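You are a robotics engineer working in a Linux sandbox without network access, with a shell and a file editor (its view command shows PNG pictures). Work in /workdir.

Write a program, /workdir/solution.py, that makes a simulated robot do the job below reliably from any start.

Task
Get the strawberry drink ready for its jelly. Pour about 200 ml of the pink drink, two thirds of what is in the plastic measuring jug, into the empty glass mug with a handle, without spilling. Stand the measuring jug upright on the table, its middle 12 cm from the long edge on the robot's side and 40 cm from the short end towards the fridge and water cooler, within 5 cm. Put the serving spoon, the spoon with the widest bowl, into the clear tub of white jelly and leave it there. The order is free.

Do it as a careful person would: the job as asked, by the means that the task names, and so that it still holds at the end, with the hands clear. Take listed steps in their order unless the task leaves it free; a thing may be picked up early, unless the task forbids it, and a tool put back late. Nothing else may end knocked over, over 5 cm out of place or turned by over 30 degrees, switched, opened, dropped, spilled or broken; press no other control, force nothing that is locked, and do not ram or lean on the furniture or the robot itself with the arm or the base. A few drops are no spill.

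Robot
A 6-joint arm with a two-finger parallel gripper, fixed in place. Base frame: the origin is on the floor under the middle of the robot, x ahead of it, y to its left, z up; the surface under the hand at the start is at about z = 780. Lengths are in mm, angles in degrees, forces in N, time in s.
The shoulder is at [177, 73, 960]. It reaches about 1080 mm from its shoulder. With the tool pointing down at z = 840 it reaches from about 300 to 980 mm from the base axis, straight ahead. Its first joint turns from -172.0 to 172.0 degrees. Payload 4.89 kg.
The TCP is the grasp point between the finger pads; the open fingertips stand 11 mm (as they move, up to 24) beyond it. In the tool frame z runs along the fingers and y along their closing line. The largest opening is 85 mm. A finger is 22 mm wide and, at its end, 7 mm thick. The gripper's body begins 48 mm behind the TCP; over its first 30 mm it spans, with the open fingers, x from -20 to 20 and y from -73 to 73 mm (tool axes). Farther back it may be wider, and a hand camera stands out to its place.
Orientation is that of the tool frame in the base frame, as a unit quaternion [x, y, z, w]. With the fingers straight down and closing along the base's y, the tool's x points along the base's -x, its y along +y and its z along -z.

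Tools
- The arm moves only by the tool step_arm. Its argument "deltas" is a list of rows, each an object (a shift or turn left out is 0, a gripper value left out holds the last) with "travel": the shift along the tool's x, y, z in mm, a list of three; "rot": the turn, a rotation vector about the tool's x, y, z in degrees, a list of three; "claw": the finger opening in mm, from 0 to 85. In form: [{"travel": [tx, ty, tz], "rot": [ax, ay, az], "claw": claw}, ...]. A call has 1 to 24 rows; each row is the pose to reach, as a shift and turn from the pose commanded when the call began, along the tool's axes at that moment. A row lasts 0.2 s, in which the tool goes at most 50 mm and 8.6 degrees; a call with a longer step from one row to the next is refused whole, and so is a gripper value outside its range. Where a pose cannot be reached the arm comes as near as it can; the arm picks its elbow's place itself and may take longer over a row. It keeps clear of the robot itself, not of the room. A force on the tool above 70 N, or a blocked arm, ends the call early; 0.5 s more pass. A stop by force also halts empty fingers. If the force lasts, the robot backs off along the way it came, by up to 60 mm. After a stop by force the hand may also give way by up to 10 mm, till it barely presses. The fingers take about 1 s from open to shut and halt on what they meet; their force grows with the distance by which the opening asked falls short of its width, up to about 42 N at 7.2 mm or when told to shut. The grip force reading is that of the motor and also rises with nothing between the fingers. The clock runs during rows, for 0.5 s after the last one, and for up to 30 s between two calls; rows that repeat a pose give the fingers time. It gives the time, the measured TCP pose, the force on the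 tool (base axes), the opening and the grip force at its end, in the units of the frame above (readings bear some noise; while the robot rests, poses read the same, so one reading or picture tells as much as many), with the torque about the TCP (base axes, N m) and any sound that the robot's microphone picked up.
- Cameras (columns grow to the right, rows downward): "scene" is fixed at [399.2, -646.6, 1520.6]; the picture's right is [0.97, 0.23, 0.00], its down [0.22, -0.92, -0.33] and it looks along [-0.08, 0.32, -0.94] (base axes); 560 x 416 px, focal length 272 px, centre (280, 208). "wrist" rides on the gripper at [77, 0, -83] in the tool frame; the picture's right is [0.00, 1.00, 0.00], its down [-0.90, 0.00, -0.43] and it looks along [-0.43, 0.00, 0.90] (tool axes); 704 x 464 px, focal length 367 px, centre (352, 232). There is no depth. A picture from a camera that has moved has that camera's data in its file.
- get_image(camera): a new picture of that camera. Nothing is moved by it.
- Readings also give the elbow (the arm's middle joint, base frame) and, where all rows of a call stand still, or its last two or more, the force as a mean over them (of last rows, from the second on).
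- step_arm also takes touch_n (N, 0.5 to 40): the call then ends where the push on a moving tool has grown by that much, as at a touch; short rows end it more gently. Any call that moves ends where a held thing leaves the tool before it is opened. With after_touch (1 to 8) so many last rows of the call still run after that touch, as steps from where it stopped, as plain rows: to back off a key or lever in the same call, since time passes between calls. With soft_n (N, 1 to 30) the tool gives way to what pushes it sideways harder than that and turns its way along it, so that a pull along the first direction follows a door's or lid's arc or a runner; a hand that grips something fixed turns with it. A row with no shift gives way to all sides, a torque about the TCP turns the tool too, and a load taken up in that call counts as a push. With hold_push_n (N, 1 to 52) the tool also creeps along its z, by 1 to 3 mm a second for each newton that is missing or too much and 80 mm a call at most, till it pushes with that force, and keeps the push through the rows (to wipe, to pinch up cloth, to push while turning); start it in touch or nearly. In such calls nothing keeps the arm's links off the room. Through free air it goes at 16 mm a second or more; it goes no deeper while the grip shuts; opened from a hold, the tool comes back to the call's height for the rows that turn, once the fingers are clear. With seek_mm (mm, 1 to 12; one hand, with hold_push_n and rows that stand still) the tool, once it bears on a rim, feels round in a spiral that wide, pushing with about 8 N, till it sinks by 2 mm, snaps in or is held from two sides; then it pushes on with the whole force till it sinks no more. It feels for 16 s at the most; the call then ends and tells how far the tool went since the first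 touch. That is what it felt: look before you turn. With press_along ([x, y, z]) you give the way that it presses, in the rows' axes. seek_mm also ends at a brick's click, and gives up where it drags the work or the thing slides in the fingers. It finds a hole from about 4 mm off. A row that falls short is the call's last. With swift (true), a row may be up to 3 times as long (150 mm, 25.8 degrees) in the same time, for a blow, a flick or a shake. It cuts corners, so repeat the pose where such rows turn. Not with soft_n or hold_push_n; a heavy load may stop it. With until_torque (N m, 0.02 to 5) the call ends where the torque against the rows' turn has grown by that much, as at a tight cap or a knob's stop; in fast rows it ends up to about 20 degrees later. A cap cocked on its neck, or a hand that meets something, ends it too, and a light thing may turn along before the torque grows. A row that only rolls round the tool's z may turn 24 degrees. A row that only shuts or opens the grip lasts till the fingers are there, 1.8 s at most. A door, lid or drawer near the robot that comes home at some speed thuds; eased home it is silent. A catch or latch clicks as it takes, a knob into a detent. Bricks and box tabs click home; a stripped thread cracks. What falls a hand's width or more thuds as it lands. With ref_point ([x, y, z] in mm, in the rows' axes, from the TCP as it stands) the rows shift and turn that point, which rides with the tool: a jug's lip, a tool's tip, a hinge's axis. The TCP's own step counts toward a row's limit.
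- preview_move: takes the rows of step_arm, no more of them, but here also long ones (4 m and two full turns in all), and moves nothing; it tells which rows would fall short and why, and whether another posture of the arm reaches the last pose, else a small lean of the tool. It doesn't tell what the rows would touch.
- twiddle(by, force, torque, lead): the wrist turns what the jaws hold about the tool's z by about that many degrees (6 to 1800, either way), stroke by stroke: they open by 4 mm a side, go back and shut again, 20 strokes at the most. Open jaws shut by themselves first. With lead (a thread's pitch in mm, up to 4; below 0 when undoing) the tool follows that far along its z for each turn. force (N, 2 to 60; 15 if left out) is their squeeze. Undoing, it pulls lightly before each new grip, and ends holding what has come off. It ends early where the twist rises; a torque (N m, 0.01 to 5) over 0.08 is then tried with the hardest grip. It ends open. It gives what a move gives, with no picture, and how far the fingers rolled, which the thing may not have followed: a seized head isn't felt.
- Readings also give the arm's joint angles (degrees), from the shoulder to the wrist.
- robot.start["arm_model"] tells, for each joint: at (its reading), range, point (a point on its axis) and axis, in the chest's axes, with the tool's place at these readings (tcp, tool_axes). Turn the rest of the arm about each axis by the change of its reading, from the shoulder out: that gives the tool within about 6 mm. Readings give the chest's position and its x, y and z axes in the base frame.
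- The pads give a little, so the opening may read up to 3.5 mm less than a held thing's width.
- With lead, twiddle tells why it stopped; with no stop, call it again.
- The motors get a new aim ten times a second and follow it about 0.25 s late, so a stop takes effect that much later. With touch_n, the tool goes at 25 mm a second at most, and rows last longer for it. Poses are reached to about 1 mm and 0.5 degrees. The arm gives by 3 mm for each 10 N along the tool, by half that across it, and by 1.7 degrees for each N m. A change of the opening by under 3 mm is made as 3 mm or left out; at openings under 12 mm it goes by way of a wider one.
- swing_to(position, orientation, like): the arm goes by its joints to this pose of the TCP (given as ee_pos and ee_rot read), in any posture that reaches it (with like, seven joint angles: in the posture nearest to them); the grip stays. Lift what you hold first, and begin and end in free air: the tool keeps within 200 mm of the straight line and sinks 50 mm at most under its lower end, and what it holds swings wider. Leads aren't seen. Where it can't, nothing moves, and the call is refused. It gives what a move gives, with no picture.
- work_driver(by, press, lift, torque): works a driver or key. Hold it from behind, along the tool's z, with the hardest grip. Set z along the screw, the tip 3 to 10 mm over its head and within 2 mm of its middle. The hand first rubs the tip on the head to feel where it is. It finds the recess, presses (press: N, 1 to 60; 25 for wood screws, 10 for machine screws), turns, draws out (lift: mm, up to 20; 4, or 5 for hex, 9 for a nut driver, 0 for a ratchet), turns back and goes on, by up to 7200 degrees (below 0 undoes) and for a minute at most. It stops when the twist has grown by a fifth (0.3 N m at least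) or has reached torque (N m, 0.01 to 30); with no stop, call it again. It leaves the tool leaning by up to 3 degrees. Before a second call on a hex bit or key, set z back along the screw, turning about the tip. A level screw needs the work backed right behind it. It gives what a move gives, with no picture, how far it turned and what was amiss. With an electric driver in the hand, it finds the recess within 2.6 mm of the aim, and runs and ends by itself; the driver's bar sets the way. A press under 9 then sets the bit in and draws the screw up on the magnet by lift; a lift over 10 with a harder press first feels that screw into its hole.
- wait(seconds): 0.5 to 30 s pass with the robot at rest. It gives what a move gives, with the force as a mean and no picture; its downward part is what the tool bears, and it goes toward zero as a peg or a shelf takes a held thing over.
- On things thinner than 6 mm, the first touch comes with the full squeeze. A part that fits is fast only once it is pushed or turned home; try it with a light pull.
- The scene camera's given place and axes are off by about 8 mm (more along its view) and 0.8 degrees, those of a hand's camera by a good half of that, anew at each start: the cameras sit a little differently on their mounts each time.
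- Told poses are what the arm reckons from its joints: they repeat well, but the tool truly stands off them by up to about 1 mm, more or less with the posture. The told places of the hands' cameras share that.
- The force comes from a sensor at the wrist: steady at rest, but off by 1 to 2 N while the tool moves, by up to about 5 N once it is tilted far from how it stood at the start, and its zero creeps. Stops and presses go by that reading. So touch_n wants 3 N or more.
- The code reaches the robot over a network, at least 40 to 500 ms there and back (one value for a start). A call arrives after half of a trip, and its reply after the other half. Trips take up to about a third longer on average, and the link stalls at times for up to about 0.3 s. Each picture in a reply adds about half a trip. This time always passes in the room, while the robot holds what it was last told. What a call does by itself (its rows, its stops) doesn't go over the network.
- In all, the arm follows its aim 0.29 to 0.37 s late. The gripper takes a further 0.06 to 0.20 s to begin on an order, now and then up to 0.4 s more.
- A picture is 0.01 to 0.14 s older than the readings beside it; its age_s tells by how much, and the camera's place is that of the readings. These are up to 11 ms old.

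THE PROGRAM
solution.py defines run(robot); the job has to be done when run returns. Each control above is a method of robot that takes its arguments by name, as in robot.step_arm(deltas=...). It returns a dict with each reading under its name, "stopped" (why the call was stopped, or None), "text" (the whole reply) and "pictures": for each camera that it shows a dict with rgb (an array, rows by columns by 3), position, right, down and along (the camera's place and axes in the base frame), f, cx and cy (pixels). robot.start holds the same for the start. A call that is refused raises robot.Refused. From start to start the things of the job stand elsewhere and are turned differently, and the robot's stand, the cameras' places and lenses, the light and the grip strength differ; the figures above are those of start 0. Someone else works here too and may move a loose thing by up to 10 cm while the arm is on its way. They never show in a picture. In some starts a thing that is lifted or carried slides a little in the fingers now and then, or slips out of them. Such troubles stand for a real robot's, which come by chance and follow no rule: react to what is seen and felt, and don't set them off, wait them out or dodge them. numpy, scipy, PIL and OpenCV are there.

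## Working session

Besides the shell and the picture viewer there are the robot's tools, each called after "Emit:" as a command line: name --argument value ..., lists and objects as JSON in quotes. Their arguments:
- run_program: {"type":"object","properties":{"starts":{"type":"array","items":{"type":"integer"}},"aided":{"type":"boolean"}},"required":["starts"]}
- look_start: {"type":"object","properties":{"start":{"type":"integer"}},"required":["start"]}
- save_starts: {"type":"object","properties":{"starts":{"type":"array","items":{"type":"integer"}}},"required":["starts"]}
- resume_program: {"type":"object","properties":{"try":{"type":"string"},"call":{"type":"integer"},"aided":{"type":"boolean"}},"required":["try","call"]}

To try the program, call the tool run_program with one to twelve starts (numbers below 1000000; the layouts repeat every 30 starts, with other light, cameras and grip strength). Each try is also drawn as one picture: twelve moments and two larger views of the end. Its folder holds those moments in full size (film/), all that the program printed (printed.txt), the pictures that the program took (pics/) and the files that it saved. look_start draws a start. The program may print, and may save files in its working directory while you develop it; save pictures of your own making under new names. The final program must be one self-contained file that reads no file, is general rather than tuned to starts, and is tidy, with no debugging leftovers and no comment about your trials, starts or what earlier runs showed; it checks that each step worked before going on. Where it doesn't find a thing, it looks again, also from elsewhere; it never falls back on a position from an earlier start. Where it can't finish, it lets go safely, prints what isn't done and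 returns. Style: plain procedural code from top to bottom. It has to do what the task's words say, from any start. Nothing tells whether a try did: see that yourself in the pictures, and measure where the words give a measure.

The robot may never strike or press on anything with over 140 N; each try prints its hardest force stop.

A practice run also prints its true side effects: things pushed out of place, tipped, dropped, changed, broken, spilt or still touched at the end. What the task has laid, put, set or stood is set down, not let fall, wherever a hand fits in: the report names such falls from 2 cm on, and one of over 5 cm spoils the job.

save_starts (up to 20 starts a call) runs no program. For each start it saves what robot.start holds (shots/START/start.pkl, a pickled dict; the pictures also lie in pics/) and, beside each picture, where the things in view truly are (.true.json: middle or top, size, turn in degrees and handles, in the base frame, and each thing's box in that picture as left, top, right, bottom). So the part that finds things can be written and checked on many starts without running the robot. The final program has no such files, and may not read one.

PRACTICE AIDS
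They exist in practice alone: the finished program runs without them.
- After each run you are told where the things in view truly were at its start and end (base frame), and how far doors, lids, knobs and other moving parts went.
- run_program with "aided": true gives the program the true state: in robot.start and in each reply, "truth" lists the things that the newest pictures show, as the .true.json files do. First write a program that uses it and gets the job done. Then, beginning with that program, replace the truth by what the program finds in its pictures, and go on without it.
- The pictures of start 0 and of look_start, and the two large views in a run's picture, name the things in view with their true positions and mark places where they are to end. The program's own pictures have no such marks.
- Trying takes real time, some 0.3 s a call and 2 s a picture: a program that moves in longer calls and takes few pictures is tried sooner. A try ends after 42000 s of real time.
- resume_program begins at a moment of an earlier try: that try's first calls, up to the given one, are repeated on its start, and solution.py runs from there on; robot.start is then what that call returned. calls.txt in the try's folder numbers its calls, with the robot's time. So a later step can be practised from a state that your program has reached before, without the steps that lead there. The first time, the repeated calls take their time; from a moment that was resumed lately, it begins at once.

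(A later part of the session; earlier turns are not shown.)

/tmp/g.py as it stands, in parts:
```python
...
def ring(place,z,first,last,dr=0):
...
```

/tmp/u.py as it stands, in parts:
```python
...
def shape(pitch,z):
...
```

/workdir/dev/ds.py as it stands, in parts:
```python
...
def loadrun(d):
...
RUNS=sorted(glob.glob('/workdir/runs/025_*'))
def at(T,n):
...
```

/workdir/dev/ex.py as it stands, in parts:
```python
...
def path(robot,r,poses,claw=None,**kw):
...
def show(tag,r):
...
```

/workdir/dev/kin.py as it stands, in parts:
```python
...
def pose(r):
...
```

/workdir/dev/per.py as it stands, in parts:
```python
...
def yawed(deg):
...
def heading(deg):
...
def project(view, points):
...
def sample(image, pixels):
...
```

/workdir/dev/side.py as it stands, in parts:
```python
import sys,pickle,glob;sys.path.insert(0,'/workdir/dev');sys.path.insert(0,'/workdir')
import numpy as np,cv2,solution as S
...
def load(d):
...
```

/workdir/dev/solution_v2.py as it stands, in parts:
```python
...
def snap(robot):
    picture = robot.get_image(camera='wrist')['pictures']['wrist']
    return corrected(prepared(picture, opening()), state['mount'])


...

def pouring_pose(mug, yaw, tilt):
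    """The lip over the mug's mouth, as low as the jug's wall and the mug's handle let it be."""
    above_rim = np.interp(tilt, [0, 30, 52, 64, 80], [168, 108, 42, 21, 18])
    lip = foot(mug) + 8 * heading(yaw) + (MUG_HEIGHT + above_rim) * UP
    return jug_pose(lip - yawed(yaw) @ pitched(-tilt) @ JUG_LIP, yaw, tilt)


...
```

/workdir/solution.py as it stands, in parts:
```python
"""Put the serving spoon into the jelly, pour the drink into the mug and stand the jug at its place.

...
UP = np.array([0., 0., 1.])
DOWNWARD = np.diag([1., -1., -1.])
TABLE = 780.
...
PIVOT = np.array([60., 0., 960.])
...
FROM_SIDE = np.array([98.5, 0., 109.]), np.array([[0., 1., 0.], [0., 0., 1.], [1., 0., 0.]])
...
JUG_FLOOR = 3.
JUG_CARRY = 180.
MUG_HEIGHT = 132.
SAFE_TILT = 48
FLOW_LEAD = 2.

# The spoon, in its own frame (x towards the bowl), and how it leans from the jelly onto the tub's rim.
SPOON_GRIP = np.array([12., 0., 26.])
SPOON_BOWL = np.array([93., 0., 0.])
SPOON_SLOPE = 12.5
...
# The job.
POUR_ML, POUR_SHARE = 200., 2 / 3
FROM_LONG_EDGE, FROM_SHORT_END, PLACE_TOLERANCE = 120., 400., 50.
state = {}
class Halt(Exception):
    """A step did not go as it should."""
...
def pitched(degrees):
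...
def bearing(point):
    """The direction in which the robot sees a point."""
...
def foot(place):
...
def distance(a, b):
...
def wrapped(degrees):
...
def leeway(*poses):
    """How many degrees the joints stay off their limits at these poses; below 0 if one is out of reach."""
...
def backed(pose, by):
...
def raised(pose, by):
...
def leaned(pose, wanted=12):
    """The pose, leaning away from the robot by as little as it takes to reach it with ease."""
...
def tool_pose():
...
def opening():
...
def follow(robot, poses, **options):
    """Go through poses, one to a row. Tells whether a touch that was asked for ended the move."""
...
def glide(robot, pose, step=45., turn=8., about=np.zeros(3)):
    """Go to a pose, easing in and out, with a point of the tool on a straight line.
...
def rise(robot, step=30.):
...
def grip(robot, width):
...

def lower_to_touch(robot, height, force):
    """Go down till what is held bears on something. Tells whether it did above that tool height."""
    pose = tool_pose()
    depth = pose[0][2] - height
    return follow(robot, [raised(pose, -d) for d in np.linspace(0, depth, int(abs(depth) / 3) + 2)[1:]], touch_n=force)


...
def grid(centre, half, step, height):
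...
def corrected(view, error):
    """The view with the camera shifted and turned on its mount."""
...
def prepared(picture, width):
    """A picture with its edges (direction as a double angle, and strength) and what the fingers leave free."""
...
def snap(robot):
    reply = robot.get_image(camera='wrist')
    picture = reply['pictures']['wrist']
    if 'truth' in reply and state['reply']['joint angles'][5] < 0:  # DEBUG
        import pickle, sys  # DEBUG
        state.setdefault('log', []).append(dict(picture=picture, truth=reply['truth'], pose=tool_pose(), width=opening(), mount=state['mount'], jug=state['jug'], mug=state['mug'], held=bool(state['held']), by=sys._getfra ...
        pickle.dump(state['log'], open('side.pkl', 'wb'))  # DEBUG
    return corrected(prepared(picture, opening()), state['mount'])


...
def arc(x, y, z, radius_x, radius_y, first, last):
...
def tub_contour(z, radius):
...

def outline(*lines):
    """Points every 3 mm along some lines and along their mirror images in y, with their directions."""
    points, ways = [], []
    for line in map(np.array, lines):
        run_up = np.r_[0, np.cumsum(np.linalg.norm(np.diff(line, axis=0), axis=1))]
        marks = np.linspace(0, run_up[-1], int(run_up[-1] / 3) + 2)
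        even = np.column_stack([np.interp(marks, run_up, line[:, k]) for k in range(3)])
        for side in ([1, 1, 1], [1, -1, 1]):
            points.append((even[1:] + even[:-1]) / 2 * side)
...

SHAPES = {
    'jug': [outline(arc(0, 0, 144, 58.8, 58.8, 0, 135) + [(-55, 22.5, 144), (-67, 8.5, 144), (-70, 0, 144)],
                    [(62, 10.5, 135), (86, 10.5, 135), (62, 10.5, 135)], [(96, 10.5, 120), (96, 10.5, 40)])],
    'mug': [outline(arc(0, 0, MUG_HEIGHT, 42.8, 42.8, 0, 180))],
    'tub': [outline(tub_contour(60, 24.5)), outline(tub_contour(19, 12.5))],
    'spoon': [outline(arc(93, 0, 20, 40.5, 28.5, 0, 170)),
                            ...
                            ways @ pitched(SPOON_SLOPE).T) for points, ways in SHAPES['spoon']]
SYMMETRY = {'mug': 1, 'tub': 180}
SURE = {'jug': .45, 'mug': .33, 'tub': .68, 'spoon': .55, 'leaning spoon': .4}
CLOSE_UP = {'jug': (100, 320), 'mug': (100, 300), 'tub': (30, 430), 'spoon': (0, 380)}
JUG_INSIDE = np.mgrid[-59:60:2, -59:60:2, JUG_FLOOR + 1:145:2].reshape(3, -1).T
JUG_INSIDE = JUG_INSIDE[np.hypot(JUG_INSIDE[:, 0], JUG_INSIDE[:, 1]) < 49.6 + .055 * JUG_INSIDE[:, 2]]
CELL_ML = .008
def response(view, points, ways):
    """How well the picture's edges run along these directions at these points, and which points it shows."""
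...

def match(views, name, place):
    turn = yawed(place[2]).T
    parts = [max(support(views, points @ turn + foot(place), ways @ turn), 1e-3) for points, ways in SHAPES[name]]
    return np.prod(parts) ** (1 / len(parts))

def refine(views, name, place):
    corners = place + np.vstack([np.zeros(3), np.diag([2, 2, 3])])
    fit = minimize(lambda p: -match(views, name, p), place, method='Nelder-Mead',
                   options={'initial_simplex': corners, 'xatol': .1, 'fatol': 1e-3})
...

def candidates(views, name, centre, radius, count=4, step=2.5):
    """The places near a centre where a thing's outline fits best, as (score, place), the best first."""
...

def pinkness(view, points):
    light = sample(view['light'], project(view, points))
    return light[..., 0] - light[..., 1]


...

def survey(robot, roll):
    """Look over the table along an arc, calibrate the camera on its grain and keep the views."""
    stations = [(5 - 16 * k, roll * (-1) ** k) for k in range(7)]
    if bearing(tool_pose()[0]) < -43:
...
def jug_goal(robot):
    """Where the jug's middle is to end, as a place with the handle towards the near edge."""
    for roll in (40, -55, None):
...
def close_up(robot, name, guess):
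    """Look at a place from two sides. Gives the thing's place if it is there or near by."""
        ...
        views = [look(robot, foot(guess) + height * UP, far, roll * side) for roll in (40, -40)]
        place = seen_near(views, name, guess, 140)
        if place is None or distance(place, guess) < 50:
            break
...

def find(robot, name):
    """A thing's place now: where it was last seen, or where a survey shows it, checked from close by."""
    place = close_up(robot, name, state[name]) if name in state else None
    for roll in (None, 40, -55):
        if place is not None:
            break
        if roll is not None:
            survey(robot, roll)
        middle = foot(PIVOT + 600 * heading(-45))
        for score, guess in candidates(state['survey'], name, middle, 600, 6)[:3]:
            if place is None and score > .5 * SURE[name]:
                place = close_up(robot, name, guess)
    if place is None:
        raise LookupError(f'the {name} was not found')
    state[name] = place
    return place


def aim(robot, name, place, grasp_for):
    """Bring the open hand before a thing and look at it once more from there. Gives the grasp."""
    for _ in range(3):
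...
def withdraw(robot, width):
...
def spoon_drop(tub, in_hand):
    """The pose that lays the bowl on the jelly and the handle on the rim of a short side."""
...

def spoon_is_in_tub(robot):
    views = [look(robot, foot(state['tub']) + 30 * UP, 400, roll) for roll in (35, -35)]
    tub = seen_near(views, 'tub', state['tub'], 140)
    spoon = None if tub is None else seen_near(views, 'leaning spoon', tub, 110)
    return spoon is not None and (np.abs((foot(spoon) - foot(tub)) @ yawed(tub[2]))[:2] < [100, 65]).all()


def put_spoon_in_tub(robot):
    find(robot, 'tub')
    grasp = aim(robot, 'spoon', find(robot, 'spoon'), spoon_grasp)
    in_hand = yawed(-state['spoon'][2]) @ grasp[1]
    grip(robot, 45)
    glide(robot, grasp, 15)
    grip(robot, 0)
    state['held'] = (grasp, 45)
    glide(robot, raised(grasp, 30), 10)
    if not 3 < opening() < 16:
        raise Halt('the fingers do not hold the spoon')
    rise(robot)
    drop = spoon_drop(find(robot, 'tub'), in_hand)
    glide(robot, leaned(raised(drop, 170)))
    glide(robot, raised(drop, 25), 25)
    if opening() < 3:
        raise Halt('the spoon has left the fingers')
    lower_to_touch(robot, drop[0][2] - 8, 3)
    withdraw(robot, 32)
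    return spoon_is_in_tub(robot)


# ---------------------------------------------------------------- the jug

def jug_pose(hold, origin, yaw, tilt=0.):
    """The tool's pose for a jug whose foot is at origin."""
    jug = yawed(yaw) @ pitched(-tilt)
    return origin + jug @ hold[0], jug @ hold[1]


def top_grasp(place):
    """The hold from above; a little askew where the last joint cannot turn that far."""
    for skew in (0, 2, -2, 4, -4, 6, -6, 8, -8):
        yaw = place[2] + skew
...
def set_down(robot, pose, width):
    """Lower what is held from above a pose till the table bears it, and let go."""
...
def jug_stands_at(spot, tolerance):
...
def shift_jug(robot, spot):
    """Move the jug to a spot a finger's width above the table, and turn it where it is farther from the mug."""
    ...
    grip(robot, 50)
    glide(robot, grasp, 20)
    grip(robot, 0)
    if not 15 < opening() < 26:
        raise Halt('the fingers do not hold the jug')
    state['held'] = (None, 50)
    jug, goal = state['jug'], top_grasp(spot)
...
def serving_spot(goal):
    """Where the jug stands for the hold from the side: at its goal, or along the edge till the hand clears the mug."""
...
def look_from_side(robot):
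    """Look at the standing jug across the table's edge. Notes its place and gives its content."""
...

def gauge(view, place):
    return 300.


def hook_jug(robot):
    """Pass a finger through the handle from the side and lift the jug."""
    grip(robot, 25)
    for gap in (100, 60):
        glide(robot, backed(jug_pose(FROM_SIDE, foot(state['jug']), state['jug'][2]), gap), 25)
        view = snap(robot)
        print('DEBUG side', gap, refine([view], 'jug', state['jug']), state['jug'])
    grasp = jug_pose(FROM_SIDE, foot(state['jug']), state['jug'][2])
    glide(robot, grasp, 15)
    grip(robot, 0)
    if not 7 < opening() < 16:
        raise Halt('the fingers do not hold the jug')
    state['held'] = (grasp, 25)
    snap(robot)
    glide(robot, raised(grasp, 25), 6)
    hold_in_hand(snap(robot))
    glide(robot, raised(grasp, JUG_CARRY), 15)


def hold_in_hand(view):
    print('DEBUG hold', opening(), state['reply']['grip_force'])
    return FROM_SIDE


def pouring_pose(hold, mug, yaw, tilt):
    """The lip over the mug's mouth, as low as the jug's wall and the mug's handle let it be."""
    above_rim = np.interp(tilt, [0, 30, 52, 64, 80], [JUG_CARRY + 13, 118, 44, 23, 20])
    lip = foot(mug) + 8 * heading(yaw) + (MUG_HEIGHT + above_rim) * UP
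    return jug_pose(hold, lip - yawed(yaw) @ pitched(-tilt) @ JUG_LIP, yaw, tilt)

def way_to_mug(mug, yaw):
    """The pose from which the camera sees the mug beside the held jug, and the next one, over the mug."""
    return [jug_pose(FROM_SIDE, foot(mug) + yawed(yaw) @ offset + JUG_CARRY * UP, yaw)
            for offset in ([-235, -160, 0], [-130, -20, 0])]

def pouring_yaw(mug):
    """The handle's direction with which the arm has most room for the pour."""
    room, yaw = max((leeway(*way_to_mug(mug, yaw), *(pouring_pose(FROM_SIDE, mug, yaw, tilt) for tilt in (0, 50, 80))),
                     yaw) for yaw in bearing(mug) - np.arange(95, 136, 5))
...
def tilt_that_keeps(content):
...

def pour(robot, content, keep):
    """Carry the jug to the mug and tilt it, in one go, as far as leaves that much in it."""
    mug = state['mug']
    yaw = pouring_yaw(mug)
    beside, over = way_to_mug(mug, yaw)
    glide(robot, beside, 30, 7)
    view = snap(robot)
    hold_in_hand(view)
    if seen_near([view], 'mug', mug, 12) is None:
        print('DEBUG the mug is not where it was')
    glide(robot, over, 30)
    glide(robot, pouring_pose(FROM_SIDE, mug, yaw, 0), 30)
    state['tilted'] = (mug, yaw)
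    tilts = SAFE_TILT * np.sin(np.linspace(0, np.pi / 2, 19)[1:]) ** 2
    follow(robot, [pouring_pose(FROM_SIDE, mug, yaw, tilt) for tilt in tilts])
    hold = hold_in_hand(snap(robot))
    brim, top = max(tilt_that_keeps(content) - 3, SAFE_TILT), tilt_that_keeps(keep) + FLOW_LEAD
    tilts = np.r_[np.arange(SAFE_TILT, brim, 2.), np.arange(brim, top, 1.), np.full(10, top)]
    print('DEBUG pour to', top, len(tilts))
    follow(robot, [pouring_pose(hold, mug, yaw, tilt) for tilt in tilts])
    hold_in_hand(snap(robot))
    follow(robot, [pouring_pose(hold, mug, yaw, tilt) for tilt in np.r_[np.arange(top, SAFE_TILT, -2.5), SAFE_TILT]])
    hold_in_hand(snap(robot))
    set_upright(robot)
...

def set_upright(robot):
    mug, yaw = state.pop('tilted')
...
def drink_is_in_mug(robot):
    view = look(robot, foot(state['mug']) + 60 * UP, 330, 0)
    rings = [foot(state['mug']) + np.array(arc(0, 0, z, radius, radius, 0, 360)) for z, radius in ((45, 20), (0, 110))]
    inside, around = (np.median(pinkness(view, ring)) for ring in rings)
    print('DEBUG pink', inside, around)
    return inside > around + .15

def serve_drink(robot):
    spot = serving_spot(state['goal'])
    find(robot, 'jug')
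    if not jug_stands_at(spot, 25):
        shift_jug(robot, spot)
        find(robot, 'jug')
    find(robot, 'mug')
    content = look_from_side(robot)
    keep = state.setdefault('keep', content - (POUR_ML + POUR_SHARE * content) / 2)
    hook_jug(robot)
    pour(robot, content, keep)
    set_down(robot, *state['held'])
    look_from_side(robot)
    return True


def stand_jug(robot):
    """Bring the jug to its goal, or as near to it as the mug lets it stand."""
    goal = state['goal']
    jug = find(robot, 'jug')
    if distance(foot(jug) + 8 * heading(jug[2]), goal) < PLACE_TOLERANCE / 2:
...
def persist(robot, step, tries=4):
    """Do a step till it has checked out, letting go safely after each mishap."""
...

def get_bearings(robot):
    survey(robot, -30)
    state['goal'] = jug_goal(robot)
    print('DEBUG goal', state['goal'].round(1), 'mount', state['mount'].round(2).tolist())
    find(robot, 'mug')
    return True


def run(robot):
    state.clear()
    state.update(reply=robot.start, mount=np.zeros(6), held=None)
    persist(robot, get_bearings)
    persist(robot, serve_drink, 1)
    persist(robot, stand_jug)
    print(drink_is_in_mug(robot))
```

View /workdir/view/a.png

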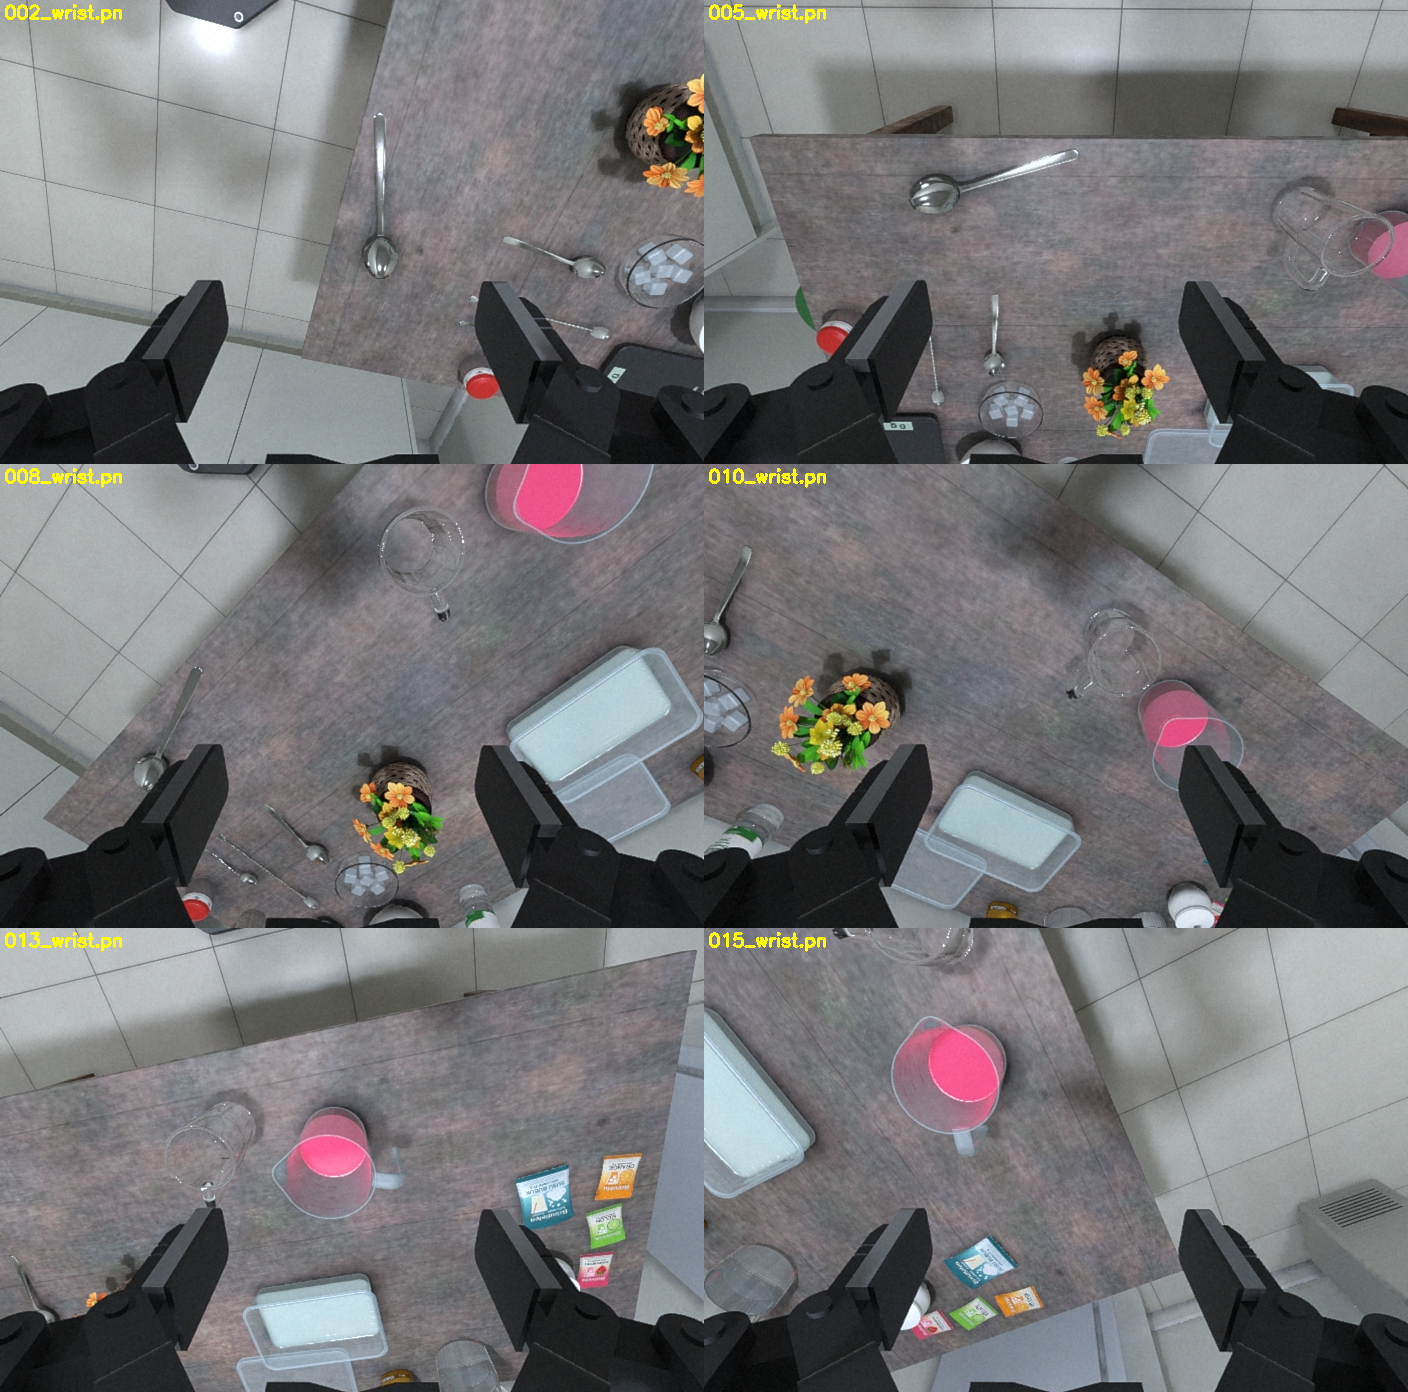

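```bash
cd /workdir && cat > /tmp/s.py <<'E'
import sys;sys.path.insert(0,'/workdir/dev');sys.path.insert(0,'/workdir')
from ds import *
import solution as S
B,H=S.SHAPES['spoon']
def side(part,s): m=part[0][:,1]*s>0; return part[0][m],part[1][m]
def sel(part,m): return part[0][m],part[1][m]
S.SHAPES['split']=[side(B,1),side(B,-1),H]
S.SHAPES['split4']=[side(B,1),side(B,-1),sel(H,H[0][:,0]>-50),sel(H,H[0][:,0]<=-50)]
for n in ('spoon','split','split4'):
    S.SHAPES['up'+n]=[(P*[1,1,-1]+[0,0,20],W*[1,1,-1]) for P,W in S.SHAPES[n]]
for d in RUNS:
    ps,T=loadrun(d);x=np.load(d+'/x.npy');vs=[S.corrected(dict(S.prepared(p,85),tag=p['tag']),x) for p in ps]
    c,y=at(T,'serving spoon');out=[]
    for n in ('spoon','split','split4'):
        def rep(W,cen,r):
            C=S.candidates(W,n,cen,r,6)+S.candidates(W,'up'+n,cen,r,6)
            t=max([s for s,x in C if np.linalg.norm(x[:2]-c[:2])<12],default=0);o=max([s for s,x in C if np.linalg.norm(x[:2]-c[:2])>40],default=0)
            return f'{t:.2f}/{o:.2f}'
        out.append(rep(vs[:5],S.foot(S.PIVOT+800*hv(-70)),440)+' '+rep([p for p in vs if p['tag']=='spoon'],c+[100,-100,0],280))
    print(d[-2:],' | '.join(out),flush=True)
E
time python3 /tmp/s.py
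```

```text
30 0.57/0.45 0.73/0.42 | 0.54/0.40 0.71/0.43 | 0.56/0.42 0.72/0.35
31 0.64/0.34 0.72/0.32 | 0.60/0.27 0.67/0.33 | 0.64/0.27 0.72/0.31
32 0.61/0.43 0.75/0.43 | 0.56/0.36 0.70/0.37 | 0.60/0.39 0.73/0.33
33 0.55/0.47 0.75/0.43 | 0.49/0.33 0.64/0.38 | 0.54/0.34 0.70/0.37
35 0.36/0.45 0.71/0.35 | 0.40/0.42 0.68/0.36 | 0.00/0.38 0.70/0.32
37 0.47/0.38 0.67/0.33 | 0.49/0.38 0.65/0.30 | 0.44/0.36 0.66/0.30
38 0.50/0.50 0.76/0.47 | 0.43/0.44 0.70/0.39 | 0.49/0.46 0.75/0.46
40 0.00/0.36 0.82/0.37 | 0.00/0.38 0.79/0.33 | 0.31/0.35 0.81/0.30
42 0.56/0.42 0.75/0.49 | 0.56/0.36 0.67/0.48 | 0.54/0.36 0.72/0.47
45 0.67/0.34 0.71/0.44 | 0.64/0.29 0.63/0.43 | 0.67/0.32 0.68/0.43
47 0.00/0.37 0.71/0.38 | 0.36/0.36 0.68/0.41 | 0.00/0.37 0.68/0.34
49 0.55/0.46 0.68/0.41 | 0.52/0.36 0.62/0.30 | 0.51/0.40 0.65/0.33
real	2m27.058s
user	2m31.670s
sys	0m1.689s
```

```bash
cd /workdir && cat > /tmp/r.py <<'E'
import sys,json,glob;sys.path.insert(0,'/workdir')
import numpy as np, solution as S
M=[]
for s in range(20):
    T=json.load(open(glob.glob(f'shots/{s}/pics/*scene*.true.json')[0]))
    T={t['name']:t for t in (T if isinstance(T,list) else T.get('things',T))}
    t=T['glass mug'];M.append(np.array(t['centre'])-24*S.heading(t['yaw']))
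for off,dy in (([-235,-160,0],0),([-290,-195,0],0),([-260,-220,0],0),([-200,-260,0],0),([-260,-220,0],-15),([-260,-220,0],15)):
    def way(mug,yaw):
        return [S.jug_pose(S.FROM_SIDE,S.foot(mug)+S.yawed(yaw+dy)@off+S.JUG_CARRY*S.UP,yaw+dy),S.jug_pose(S.FROM_SIDE,S.foot(mug)+S.yawed(yaw)@[-130,-20,0]+S.JUG_CARRY*S.UP,yaw)]
    out=[]
    for m in M:
        r=[]
        for d in ([0,0],[-70,70],[70,-70],[70,70],[-70,-70]):
            mug=m+np.r_[d,0]
            room,yaw=max((S.leeway(*way(mug,yaw),*(S.pouring_pose(S.FROM_SIDE,mug,yaw,t) for t in (0,50,80))),yaw) for yaw in S.bearing(mug)-np.arange(95,136,5))
            r.append((room,yaw-S.bearing(mug)))
        out.append(r)
    out=np.array(out)
    pos,R=way(M[0],-150)[0]
    v=dict(position=pos+R@S.CAMERA_AT,right=R@[0,1,0],down=R@[-.9,0,-.43],along=R@S.CAMERA_ALONG,f=367,cx=352,cy=232)
    print(off,dy,'px',S.project(v,S.foot(M[0])+132*S.UP).round(),'room',out[:,0,0].round().astype(int),'yaw',out[:,0,1].round().astype(int),'min moved',out[:,:,0].min(0).round())
E
python3 /tmp/r.py
```

```text
[-235, -160, 0] 0 px [508. 353.] room [46 26 25 38 36 34 39 33 34 40 26 46 43 42 42 47 27 30 43 30] yaw [-105 -105 -105 -105 -105 -105 -105 -105 -105 -105 -105 -105 -105 -105
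 -105 -105 -105 -105 -105 -105] min moved [25.  0. 38. 25. 25.]
[-290, -195, 0] 0 px [551. 327.] room [44 28 27 38 36 35 38 34 35 39 28 44 41 40 40 45 29 32 41 31] yaw [-100 -100 -100 -100 -100 -100 -100 -100 -100 -100 -100 -100 -100 -100
 -100 -100 -100 -100 -100 -100] min moved [27.  0. 38. 26. 27.]
[-260, -220, 0] 0 px [510. 310.] room [39 27 26 34 32 30 34 29 31 35 27 39 37 36 36 40 27 28 37 28] yaw [-105 -100 -100 -105 -105 -105 -105 -100 -105 -105 -100 -105 -105 -105
 -105 -105 -100 -100 -105 -100] min moved [26.  0. 34. 26. 26.]
[-200, -260, 0] 0 px [442. 288.] room [34 22 21 29 27 27 29 26 27 30 23 34 32 31 31 35 23 25 32 25] yaw [-105 -105 -105 -105 -105 -105 -105 -105 -105 -105 -105 -105 -105 -105
 -105 -105 -105 -105 -105 -105] min moved [21.  0. 29. 19. 20.]
[-260, -220, 0] -15 px [510. 310.] room [31 16 15 26 24 23 27 22 23 27 16 31 29 29 28 32 16 20 29 19] yaw [-95 -95 -95 -95 -95 -95 -95 -95 -95 -95 -95 -95 -95 -95 -95 -95 -95 -95
 -95 -95] min moved [15. -0. 26. 14. 14.]
[-260, -220, 0] 15 px [510. 310.] room [39 23 22 34 31 30 34 29 30 35 23 39 37 36 36 40 23 27 37 26] yaw [-120 -115 -115 -120 -120 -115 -120 -115 -115 -120 -115 -120 -120 -120
 -120 -120 -115 -115 -120 -115] min moved [22.  0. 34. 21. 21.]
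```

```bash
cd /workdir && python3 - <<'E'
s=open('solution.py').read()
def rep(a,b,n=1):
    global s
    assert s.count(a)==n,(s.count(a),a)
    s=s.replace(a,b)
def cut(a,b,new):
    global s
    i=s.index(a);j=s.index(b,i)
    s=s[:i]+new+s[j:]
rep("FLOW_LEAD = 2.","FLOW_LEAD = 3.3\nMENISCUS = 2.3")
rep("SPOON_GRIP = np.array([12., 0., 26.])","SPOON_GRIP = np.array([0., 0., 26.])")
rep("POUR_ML, POUR_SHARE = 200., 2 / 3","POUR_ML, POUR_SHARE, POUR_TOLERANCE = 200., 2 / 3, 30.")
rep('''def lower_to_touch(''','''def approach(robot, pose):
    """Go the last stretch to a grasp gently, halting if the hand meets something on the way."""
    start = tool_pose()[0]
    shares = np.linspace(0, 1, int(np.linalg.norm(pose[0] - start) / 5) + 2)[1:]
    follow(robot, [(start + s * (pose[0] - start), pose[1]) for s in shares], touch_n=6)
    if np.linalg.norm(tool_pose()[0] - pose[0]) > 6:
        raise Halt('the hand met something before its grasp')


def check_hold(name, least, most):
    if not least < opening() < most:
        raise Halt(f'the fingers do not hold the {name}')


def lower_to_touch(''')
cut("    reply = robot.get_image(camera='wrist')","    return corrected(prepared(picture","    picture = robot.get_image(camera='wrist')['pictures']['wrist']\n")
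cut("def outline(","SYMMETRY =",'''def outline(*lines, sides=(1, -1)):
    """Points every 3 mm along some lines and along their mirror images in y, with their directions."""
    points, ways = [], []
    for line in map(np.array, lines):
        run_up = np.r_[0, np.cumsum(np.linalg.norm(np.diff(line, axis=0), axis=1))]
        marks = np.linspace(0, run_up[-1], int(run_up[-1] / 3) + 2)
        even = np.column_stack([np.interp(marks, run_up, line[:, k]) for k in range(3)])
        for side in sides:
            points.append((even[1:] + even[:-1]) / 2 * [1, side, 1])
            ways.append(np.diff(even, axis=0) / marks[1] * [1, side, 1])
    return np.vstack(points), np.vstack(ways)


def moved(shape, turn, about, to):
    return [((points - about) @ turn.T + to, ways @ turn.T) for points, ways in shape]


def jug_radius(height):
    return 49.6 + .055 * height


# A shape is a list of outlines that all have to show. A thing has one shape for each way it may lie.
JUG = [outline(arc(0, 0, 144, 58.8, 58.8, 0, 135) + [(-55, 22.5, 144), (-67, 8.5, 144), (-70, 0, 144)],
               [(62, 10.5, 135), (86, 10.5, 135), (62, 10.5, 135)], [(96, 10.5, 120), (96, 10.5, 40)])]
MUG = [outline(arc(0, 0, MUG_HEIGHT, 42.8, 42.8, 0, 180))]
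TUB = [outline(tub_contour(60, 24.5)), outline(tub_contour(19, 12.5))]
SPOON = [outline(arc(93, 0, 20, 40.5, 28.5, 0, 170), sides=[1]), outline(arc(93, 0, 20, 40.5, 28.5, 0, 170), sides=[-1]),
         outline([(50, 4.5, 20), (35, 4.5, 21), (0, 4.5, 16), (-50, 6, 11)]),
         outline([(-50, 6, 11), (-125, 8.5, 3), (-133, 0, 2)])]
UPTURNED_SPOON = moved(SPOON, DOWNWARD, 10 * UP, 10 * UP)
SHAPES = {'jug': [JUG], 'mug': [MUG], 'tub': [TUB], 'spoon': [SPOON, UPTURNED_SPOON],
          'leaning spoon': [moved(shape, pitched(slope), SPOON_BOWL, height * UP) for shape, slope, height in
                            ((SPOON, SPOON_SLOPE, 20), (SPOON, 20, 21), (UPTURNED_SPOON, 7, 25), (UPTURNED_SPOON, 14, 30))]}
''')
rep("< 49.6 + .055 * JUG_INSIDE[:, 2]]","< jug_radius(JUG_INSIDE[:, 2])]")
rep("'spoon': .55, 'leaning spoon': .4}","'spoon': .52, 'leaning spoon': .42}")
rep("def match(views, name, place):","def match(views, shape, place):")
rep("1e-3) for points, ways in SHAPES[name]]","1e-3) for points, ways in shape]")
rep("def refine(views, name, place):","def refine(views, shape, place):")
rep("-match(views, name, p)","-match(views, shape, p)")
cut("def candidates(","def pinkness",'''def peaks(views, shape, yaws, centre, radius, count, step=2.5):
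    """The places near a centre at which a shape correlates best with the views' edges."""
    spectra = []
    for points, _ in shape:
        plane = grid(centre, 40 * np.ceil(radius / 40 + 5), step, TABLE + np.median(points[:, 2]))
        field, seen = 0, 0
        for view in views:
            straight, free = response(view, plane, heading(0))
            field, seen = field + np.dstack([straight, response(view, plane, heading(45))[0]]), seen + free
        field = cv2.GaussianBlur(field / np.maximum(seen, .8 * min(len(views), 2.5))[..., None], (0, 0), .8)
        spectra.append(fft2((field @ [1, 1j]).astype(np.complex64)))
    best, best_yaw = np.zeros(plane.shape[:2]), np.zeros(plane.shape[:2])
    for yaw in yaws:
        score = 1
        for (points, ways), spectrum in zip(shape, spectra):
            cells = np.round(points @ yawed(yaw).T / step).astype(int)
            template = np.zeros_like(spectrum)
            np.add.at(template, (cells[:, 1], cells[:, 0]), (ways @ yawed(yaw).T @ [1, 1j, 0]) ** 2 / len(cells))
            score = score * np.maximum(ifft2(spectrum * fft2(template).conj()).real, 0)
        best_yaw[score > best] = yaw
        best = np.maximum(best, score)
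    best[np.linalg.norm(plane[..., :2] - centre[:2], axis=2) > radius] = -1
    places = []
    while len(places) < count and best.max() > 0:
        peak = np.unravel_index(best.argmax(), best.shape)
        places.append(np.r_[plane[peak][:2], best_yaw[peak]])
        best[np.linalg.norm(plane - plane[peak], axis=2) < 20] = -1
    return places


def candidates(views, name, centre, radius, count=4):
    """Where a thing may be within a radius of a place, as (score, place), the best first."""
    yaws = range(0, SYMMETRY.get(name, 360), 4)
    fits = [refine(views, shape, place) for shape in SHAPES[name]
            for place in [centre] + peaks(views, shape, yaws, centre, radius, count)]
    found = []
    for score, place in sorted(fits, key=lambda fit: -fit[0]):
        if distance(place, centre) < radius + 5 and all(distance(place, other) > 30 for _, other in found):
            found.append((score, place))
    return found


def seen_near(views, name, centre, radius):
    """The thing's place, if the views show it within a radius of where it is thought to be.

    A single view from close by shows only a part of it, so less is asked of that.
    """
    found = candidates(views, name, centre, radius)
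    print(f'DEBUG {name}/{len(views)} t={state["reply"]["time"]:.0f}', *(f'{s:.2f}@{p[0]:.0f},{p[1]:.0f},{wrapped(p[2]):.0f}' for s, p in found[:1]), *(f'{s:.2f}' for s, p in found[1:2]))
    return found[0][1] if found and found[0][0] > SURE[name] * (1 if len(views) > 1 else .8) else None


''')
rep('''        place = seen_near(views, name, guess, 140)
        if place is None or''','''        state['close-up'] = views
        place = seen_near(views, name, guess, 140)
        if place is None or''')
cut("def find(robot, name):","def aim(",'''def find(robot, name):
    """A thing's place now: where it was last seen, or where a survey shows it, checked from close by."""
    place = close_up(robot, name, state[name]) if name in state else None
    for roll in (40, -55) if name in state else (None, 40, -55):
        if place is not None:
            break
        if roll is not None:
            survey(robot, roll)
        middle = np.r_[(PIVOT + 600 * heading(-45))[:2], 0]
        for score, guess in candidates(state['survey'], name, middle, 600, 6)[:3]:
            print(f'DEBUG survey {name} {score:.2f} {guess.round()}') if place is None else 0
            if place is None and score > .5 * SURE[name]:
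                place = close_up(robot, name, guess)
    if place is None:
        raise LookupError(f'the {name} was not found')
    state[name] = place
    return place


''')
cut("def spoon_is_in_tub","# ---------------------------------------------------------------- the jug",'''def spoon_is_in_tub(robot):
    tub = find(robot, 'tub')
    spoon = seen_near(state['close-up'], 'leaning spoon', tub, 110)
    return spoon is not None and (np.abs((foot(spoon) - foot(tub)) @ yawed(tub[2]))[:2] < [100, 65]).all()


def carry_spoon_over_tub(robot, in_hand):
    """Bring the spoon high over the tub and see that the tub is there. Gives the pose for laying it in."""
    for _ in range(3):
        drop = spoon_drop(state['tub'], in_hand)
        glide(robot, leaned(raised(drop, 210)))
        tub = seen_near([snap(robot)], 'tub', state['tub'], 130)
        if tub is None:
            tub = find(robot, 'tub')
        elif distance(tub, state['tub']) < 10 and abs(wrapped(2 * (tub[2] - state['tub'][2]))) < 10:
            return drop
        state['tub'] = tub
    return spoon_drop(state['tub'], in_hand)


def put_spoon_in_tub(robot):
    if spoon_is_in_tub(robot):
        return True
    grasp = aim(robot, 'spoon', find(robot, 'spoon'), spoon_grasp)
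    in_hand = yawed(-state['spoon'][2]) @ grasp[1]
    grip(robot, 45)
    approach(robot, grasp)
    grip(robot, 0)
    check_hold('spoon', 3, 16)
    state['held'] = (grasp, 45)
    try:
        glide(robot, raised(grasp, 30), 10)
        check_hold('spoon', 3, 16)
        rise(robot)
        drop = carry_spoon_over_tub(robot, in_hand)
        glide(robot, leaned(raised(drop, 170)))
        glide(robot, raised(drop, 25), 25)
        check_hold('spoon', 3, 16)
    finally:
        state['spoon'] = np.r_[tool_pose()[0][:2], state['spoon'][2]]
    lower_to_touch(robot, drop[0][2] - 8, 3)
    withdraw(robot, 32)
    return spoon_is_in_tub(robot)


''')
rep('''    glide(robot, grasp, 20)
    grip(robot, 0)
    if not 15 < opening() < 26:
        raise Halt('the fingers do not hold the jug')
''','''    approach(robot, grasp)
    grip(robot, 0)
    check_hold('jug', 15, 26)
''')
cut("def gauge(","def pouring_pose",'''def gauge(view, place):
    """How much the standing jug holds, from the height at which the pink ends on its far wall."""
    def rise_in_pink(height):
        rings = [np.array(arc(0, 0, height, radius, radius, 30, 150)) for radius in jug_radius(height) + np.array([-1.5, 1.5])]
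        inside, outside = (pinkness(view, foot(place) + ring @ yawed(place[2]).T) for ring in rings)
        return np.mean(inside - outside)

    level = max(np.arange(6, 100, .25), key=rise_in_pink) - MENISCUS
    heights = np.linspace(JUG_FLOOR, level, 20)
    print('DEBUG gauge', level, np.mean(np.pi * jug_radius(heights) ** 2) * (level - JUG_FLOOR) / 1000)
    return np.mean(np.pi * jug_radius(heights) ** 2) * (level - JUG_FLOOR) / 1000


def hook_jug(robot):
    """Pass a finger through the handle from the side and lift the jug."""
    grasp = jug_pose(FROM_SIDE, foot(state['jug']), state['jug'][2])
    grip(robot, 25)
    for gap in (100, 60):
        glide(robot, backed(grasp, gap), 25)
        if seen_near([snap(robot)], 'jug', state['jug'], 5) is None:
            raise Halt('the jug is not where it was')
    approach(robot, grasp)
    grip(robot, 0)
    check_hold('jug', 7, 16)
    state['held'] = (grasp, 25)
    glide(robot, raised(grasp, 25), 6)
    check_hold('jug', 7, 18)
    glide(robot, raised(grasp, JUG_CARRY), 15)


''')
rep("def pouring_pose(hold, mug, yaw, tilt):","def pouring_pose(mug, yaw, tilt):")
rep("    return jug_pose(hold, lip -","    return jug_pose(FROM_SIDE, lip -")
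rep("([-235, -160, 0], [-130, -20, 0])","([-280, -220, 0], [-130, -20, 0])")
cut("def pour(robot","def set_upright",'''def pour(robot, content, keep):
    """Carry the jug to the mug and tilt it, in one go, as far as leaves that much in it."""
    mug = state['mug']
    yaw = pouring_yaw(mug)
    beside, over = way_to_mug(mug, yaw)
    glide(robot, beside, 30, 7)
    if seen_near([snap(robot)], 'mug', mug, 5) is None:
        raise Halt('the mug is not where it was')
    glide(robot, over, 30)
    glide(robot, pouring_pose(mug, yaw, 0), 30)
    state['tilted'] = (mug, yaw)
    follow(robot, [pouring_pose(mug, yaw, tilt) for tilt in SAFE_TILT * np.sin(np.linspace(0, np.pi / 2, 19)[1:]) ** 2])
    check_hold('jug', 7, 18)
    brim, top = max(tilt_that_keeps(content) - 3, SAFE_TILT), tilt_that_keeps(keep) + FLOW_LEAD
    tilts = np.r_[np.arange(SAFE_TILT, brim, 2.), np.arange(brim, top, 1.), np.full(10, top)]
    print('DEBUG pour to', top, len(tilts), opening(), state['reply']['grip_force'])
    follow(robot, [pouring_pose(mug, yaw, tilt) for tilt in tilts])
    follow(robot, [pouring_pose(mug, yaw, tilt) for tilt in np.r_[np.arange(top, SAFE_TILT, -2.5), SAFE_TILT]])
    set_upright(robot)
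    glide(robot, over, 30)


''')
s=s.replace("pouring_pose(FROM_SIDE, mug","pouring_pose(mug")
cut("def serve_drink","def stand_jug",'''def serve_drink(robot):
    """Bring the jug to where the hand can take it from the side, pour, and stand it there again."""
    spot = serving_spot(state['goal'])
    find(robot, 'jug')
    if not jug_stands_at(spot, 25):
        shift_jug(robot, spot)
        find(robot, 'jug')
    find(robot, 'mug')
    content = look_from_side(robot)
    keep = state.setdefault('keep', content - (POUR_ML + POUR_SHARE * content) / 2)
    if content > keep + POUR_TOLERANCE:
        hook_jug(robot)
        pour(robot, content, keep - state['shortfall'])
        set_down(robot, *state['held'])
        content = look_from_side(robot)
        state['shortfall'] = min(content - keep, POUR_TOLERANCE)
    return content < keep + POUR_TOLERANCE


''')
s=s[:s.index("def get_bearings")]+'''def get_bearings(robot):
    survey(robot, -30)
    state['goal'] = jug_goal(robot)
    print('DEBUG goal', state['goal'].round(1), 'mount', state['mount'].round(1).tolist())
    find(robot, 'mug')
    return True


def run(robot):
    state.clear()
    state.update(reply=robot.start, mount=np.zeros(6), held=None, shortfall=0.)
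    if not persist(robot, get_bearings):
        print('Not done: nothing was moved, since the table or the mug was not made out.')
        return
    if not persist(robot, put_spoon_in_tub, 5):
        print('Not done: the serving spoon was not seen in the tub.')
    if not persist(robot, serve_drink, 5):
        print('Not done: the jug still holds more than it should.')
    if not persist(robot, stand_jug):
        print('Not done: the jug was not seen at its place.')
    if not persist(robot, drink_is_in_mug, 2):
        print('Not done: the drink was not seen in the mug.')
'''
rep('''            survey(robot, roll)
    return None
''','''            survey(robot, roll)
    raise LookupError("the table's corner was not found")
''')
rep('"""Where the jug\'s middle is to end, as a place with the handle towards the near edge."""','"""Where the jug\'s middle is to end, with the direction along the table."""')
open('solution.py','w').write(s)
E
python3 -c "import solution" && python3 -m pyflakes solution.py 2>/dev/null; cat > /tmp/t.py <<'E'
import sys;sys.path.insert(0,'/workdir/dev')
from side import *
S.state['reply']={'time':0}
for s in (0,1,2,15):
    for e in load(f'runs/030_start{s}'):
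        if e['by']=='look_from_side':
            p=S.seen_near([e['view']],'jug',e['jug'],130);S.gauge(e['view'],p)
        if e['by']=='hook_jug' and not e['held']: print(S.seen_near([e['view']],'jug',e['jug'],5) is not None)
E
python3 /tmp/t.py
```

```text
DEBUG jug/1 t=0 0.62@703,-249,-151 0.15
DEBUG gauge 41.2 309.93742210794966
DEBUG jug/1 t=0 0.53@701,-250,-147
True
DEBUG jug/1 t=0 0.54@701,-251,-149
True
DEBUG jug/1 t=0 0.60@704,-250,-150 0.14
DEBUG gauge 19.2 128.31179348443453
DEBUG jug/1 t=0 0.61@733,-144,-151 0.18
DEBUG gauge 40.7 305.7139112162893
DEBUG jug/1 t=0 0.53@730,-142,-159
True
DEBUG jug/1 t=0 0.52@729,-143,-148
True
DEBUG jug/1 t=0 0.61@732,-144,-157 0.20
DEBUG gauge 14.7 92.21212743300947
DEBUG jug/1 t=0 0.60@704,-182,-151 0.23
DEBUG gauge 37.7 280.466908543916
DEBUG jug/1 t=0 0.54@704,-185,-148
True
DEBUG jug/1 t=0 0.51@704,-184,-148
True
DEBUG jug/1 t=0 0.59@706,-183,-156 0.19
DEBUG gauge 15.95 102.20434038900754
DEBUG jug/1 t=0 0.60@668,-215,-150 0.13
DEBUG gauge 41.2 309.93742210794966
DEBUG jug/1 t=0 0.60@663,-215,-148
True
DEBUG jug/1 t=0 0.52@664,-216,-158
True
DEBUG jug/1 t=0 0.61@666,-218,-150 0.14
DEBUG gauge 18.45 122.27060203750668
```

```bash
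cd /workdir && cat > /tmp/t.py <<'E'
import sys;sys.path.insert(0,'/workdir/dev')
from side import *
S.state['reply']={'time':0}
D=[]
for s in (0,1,2,15):
    for e in load(f'runs/030_start{s}'):
        if e['by']=='look_from_side':
            D.append((e['view'],S.candidates([e['view']],'jug',e['jug'],130)[0][1],e['jug']))
def g(view,place,w,d,a,b):
    def f(h):
        rings=[np.array(S.arc(0,0,h,r,r,a,b)) for r in S.jug_radius(h)+np.array([-d,d])]
        i,o=(S.sample(view['light'],S.project(view,S.foot(place)+r@S.yawed(place[2]).T))@w for r in rings)
        return np.mean(i-o)
    level=max(np.arange(6,100,.25),key=f)-2.3
    hs=np.linspace(3,level,20);return round(np.mean(np.pi*S.jug_radius(hs)**2)*(level-3)/1000)
for w in ([1,-1,0],[1,-.3,0],[1,-.6,0]):
  for d in (1,2):
    for a,b in ((30,150),(60,120)):
        print(w,d,a,[g(v,p,w,d,a,b) for v,p,q in D],[g(v,q,w,d,a,b) for v,p,q in D])
E
python3 /tmp/t.py
```

```text
[1, -1, 0] 1 30 [310, 128, 306, 92, 276, 102, 310, 122] [301, 134, 304, 88, 308, 120, 308, 140]
[1, -1, 0] 1 60 [274, 92, 306, 92, 306, 102, 310, 124] [264, 98, 301, 88, 308, 122, 308, 136]
[1, -1, 0] 2 30 [312, 114, 299, 90, 289, 94, 310, 120] [304, 116, 301, 88, 291, 106, 308, 138]
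[1, -1, 0] 2 60 [280, 106, 299, 92, 293, 96, 308, 122] [272, 116, 301, 88, 293, 110, 306, 138]
[1, -0.3, 0] 1 30 [299, 118, 297, 82, 297, 94, 301, 116] [291, 124, 289, 76, 297, 112, 297, 130]
[1, -0.3, 0] 1 60 [301, 120, 299, 88, 299, 96, 304, 118] [291, 126, 293, 80, 297, 116, 299, 128]
[1, -0.3, 0] 2 30 [301, 118, 299, 84, 299, 96, 304, 116] [293, 124, 293, 78, 299, 114, 297, 128]
[1, -0.3, 0] 2 60 [301, 120, 301, 88, 301, 98, 304, 118] [293, 126, 295, 82, 299, 116, 299, 128]
[1, -0.6, 0] 1 30 [306, 122, 301, 86, 301, 96, 306, 118] [295, 126, 295, 82, 299, 114, 299, 134]
[1, -0.6, 0] 1 60 [306, 124, 301, 90, 301, 100, 306, 120] [295, 128, 297, 84, 301, 118, 301, 134]
[1, -0.6, 0] 2 30 [301, 116, 299, 86, 297, 96, 306, 118] [293, 122, 295, 80, 297, 112, 301, 132]
[1, -0.6, 0] 2 60 [301, 120, 299, 90, 299, 98, 306, 120] [293, 124, 295, 84, 299, 116, 301, 132]
```

```bash
cd /workdir && python3 - <<'E'
s=open('solution.py').read()
def rep(a,b,n=1):
    global s
    assert s.count(a)==n,(s.count(a),a)
    s=s.replace(a,b)
rep('''    def rise_in_pink(height):
        rings = [np.array(arc(0, 0, height, radius, radius, 30, 150)) for radius in jug_radius(height) + np.array([-1.5, 1.5])]
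        inside, outside = (pinkness(view, foot(place) + ring @ yawed(place[2]).T) for ring in rings)
        return np.mean(inside - outside)

    level = max(np.arange(6, 100, .25), key=rise_in_pink) - MENISCUS
''','''    def contrast(height):
        inside, outside = (redness(view, ring(place, height, jug_radius(height) + off, 60, 120), .3) for off in (-2, 2))
        return np.mean(inside - outside)

    level = max(np.arange(6, 100, .25), key=contrast) - MENISCUS
''')
rep('''def pinkness(view, points):
    light = sample(view['light'], project(view, points))
    return light[..., 0] - light[..., 1]
''','''def ring(place, height, radius, first=0, last=360):
    return foot(place) + np.array(arc(0, 0, height, radius, radius, first, last)) @ yawed(place[2]).T


def redness(view, points, less_green=1.):
    return sample(view['light'], project(view, points)) @ [1, -less_green, 0]
''')
rep('''    rings = [foot(state['mug']) + np.array(arc(0, 0, z, radius, radius, 0, 360)) for z, radius in ((45, 20), (0, 110))]
    inside, around = (np.median(pinkness(view, ring)) for ring in rings)
''','''    inside, around = (np.median(redness(view, ring(state['mug'], *size))) for size in ((45, 20), (0, 110)))
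''')
open('solution.py','w').write(s)
E
python3 -c "import solution"; cp solution.py dev/solution_v4.py
```

```text
(no output)
```

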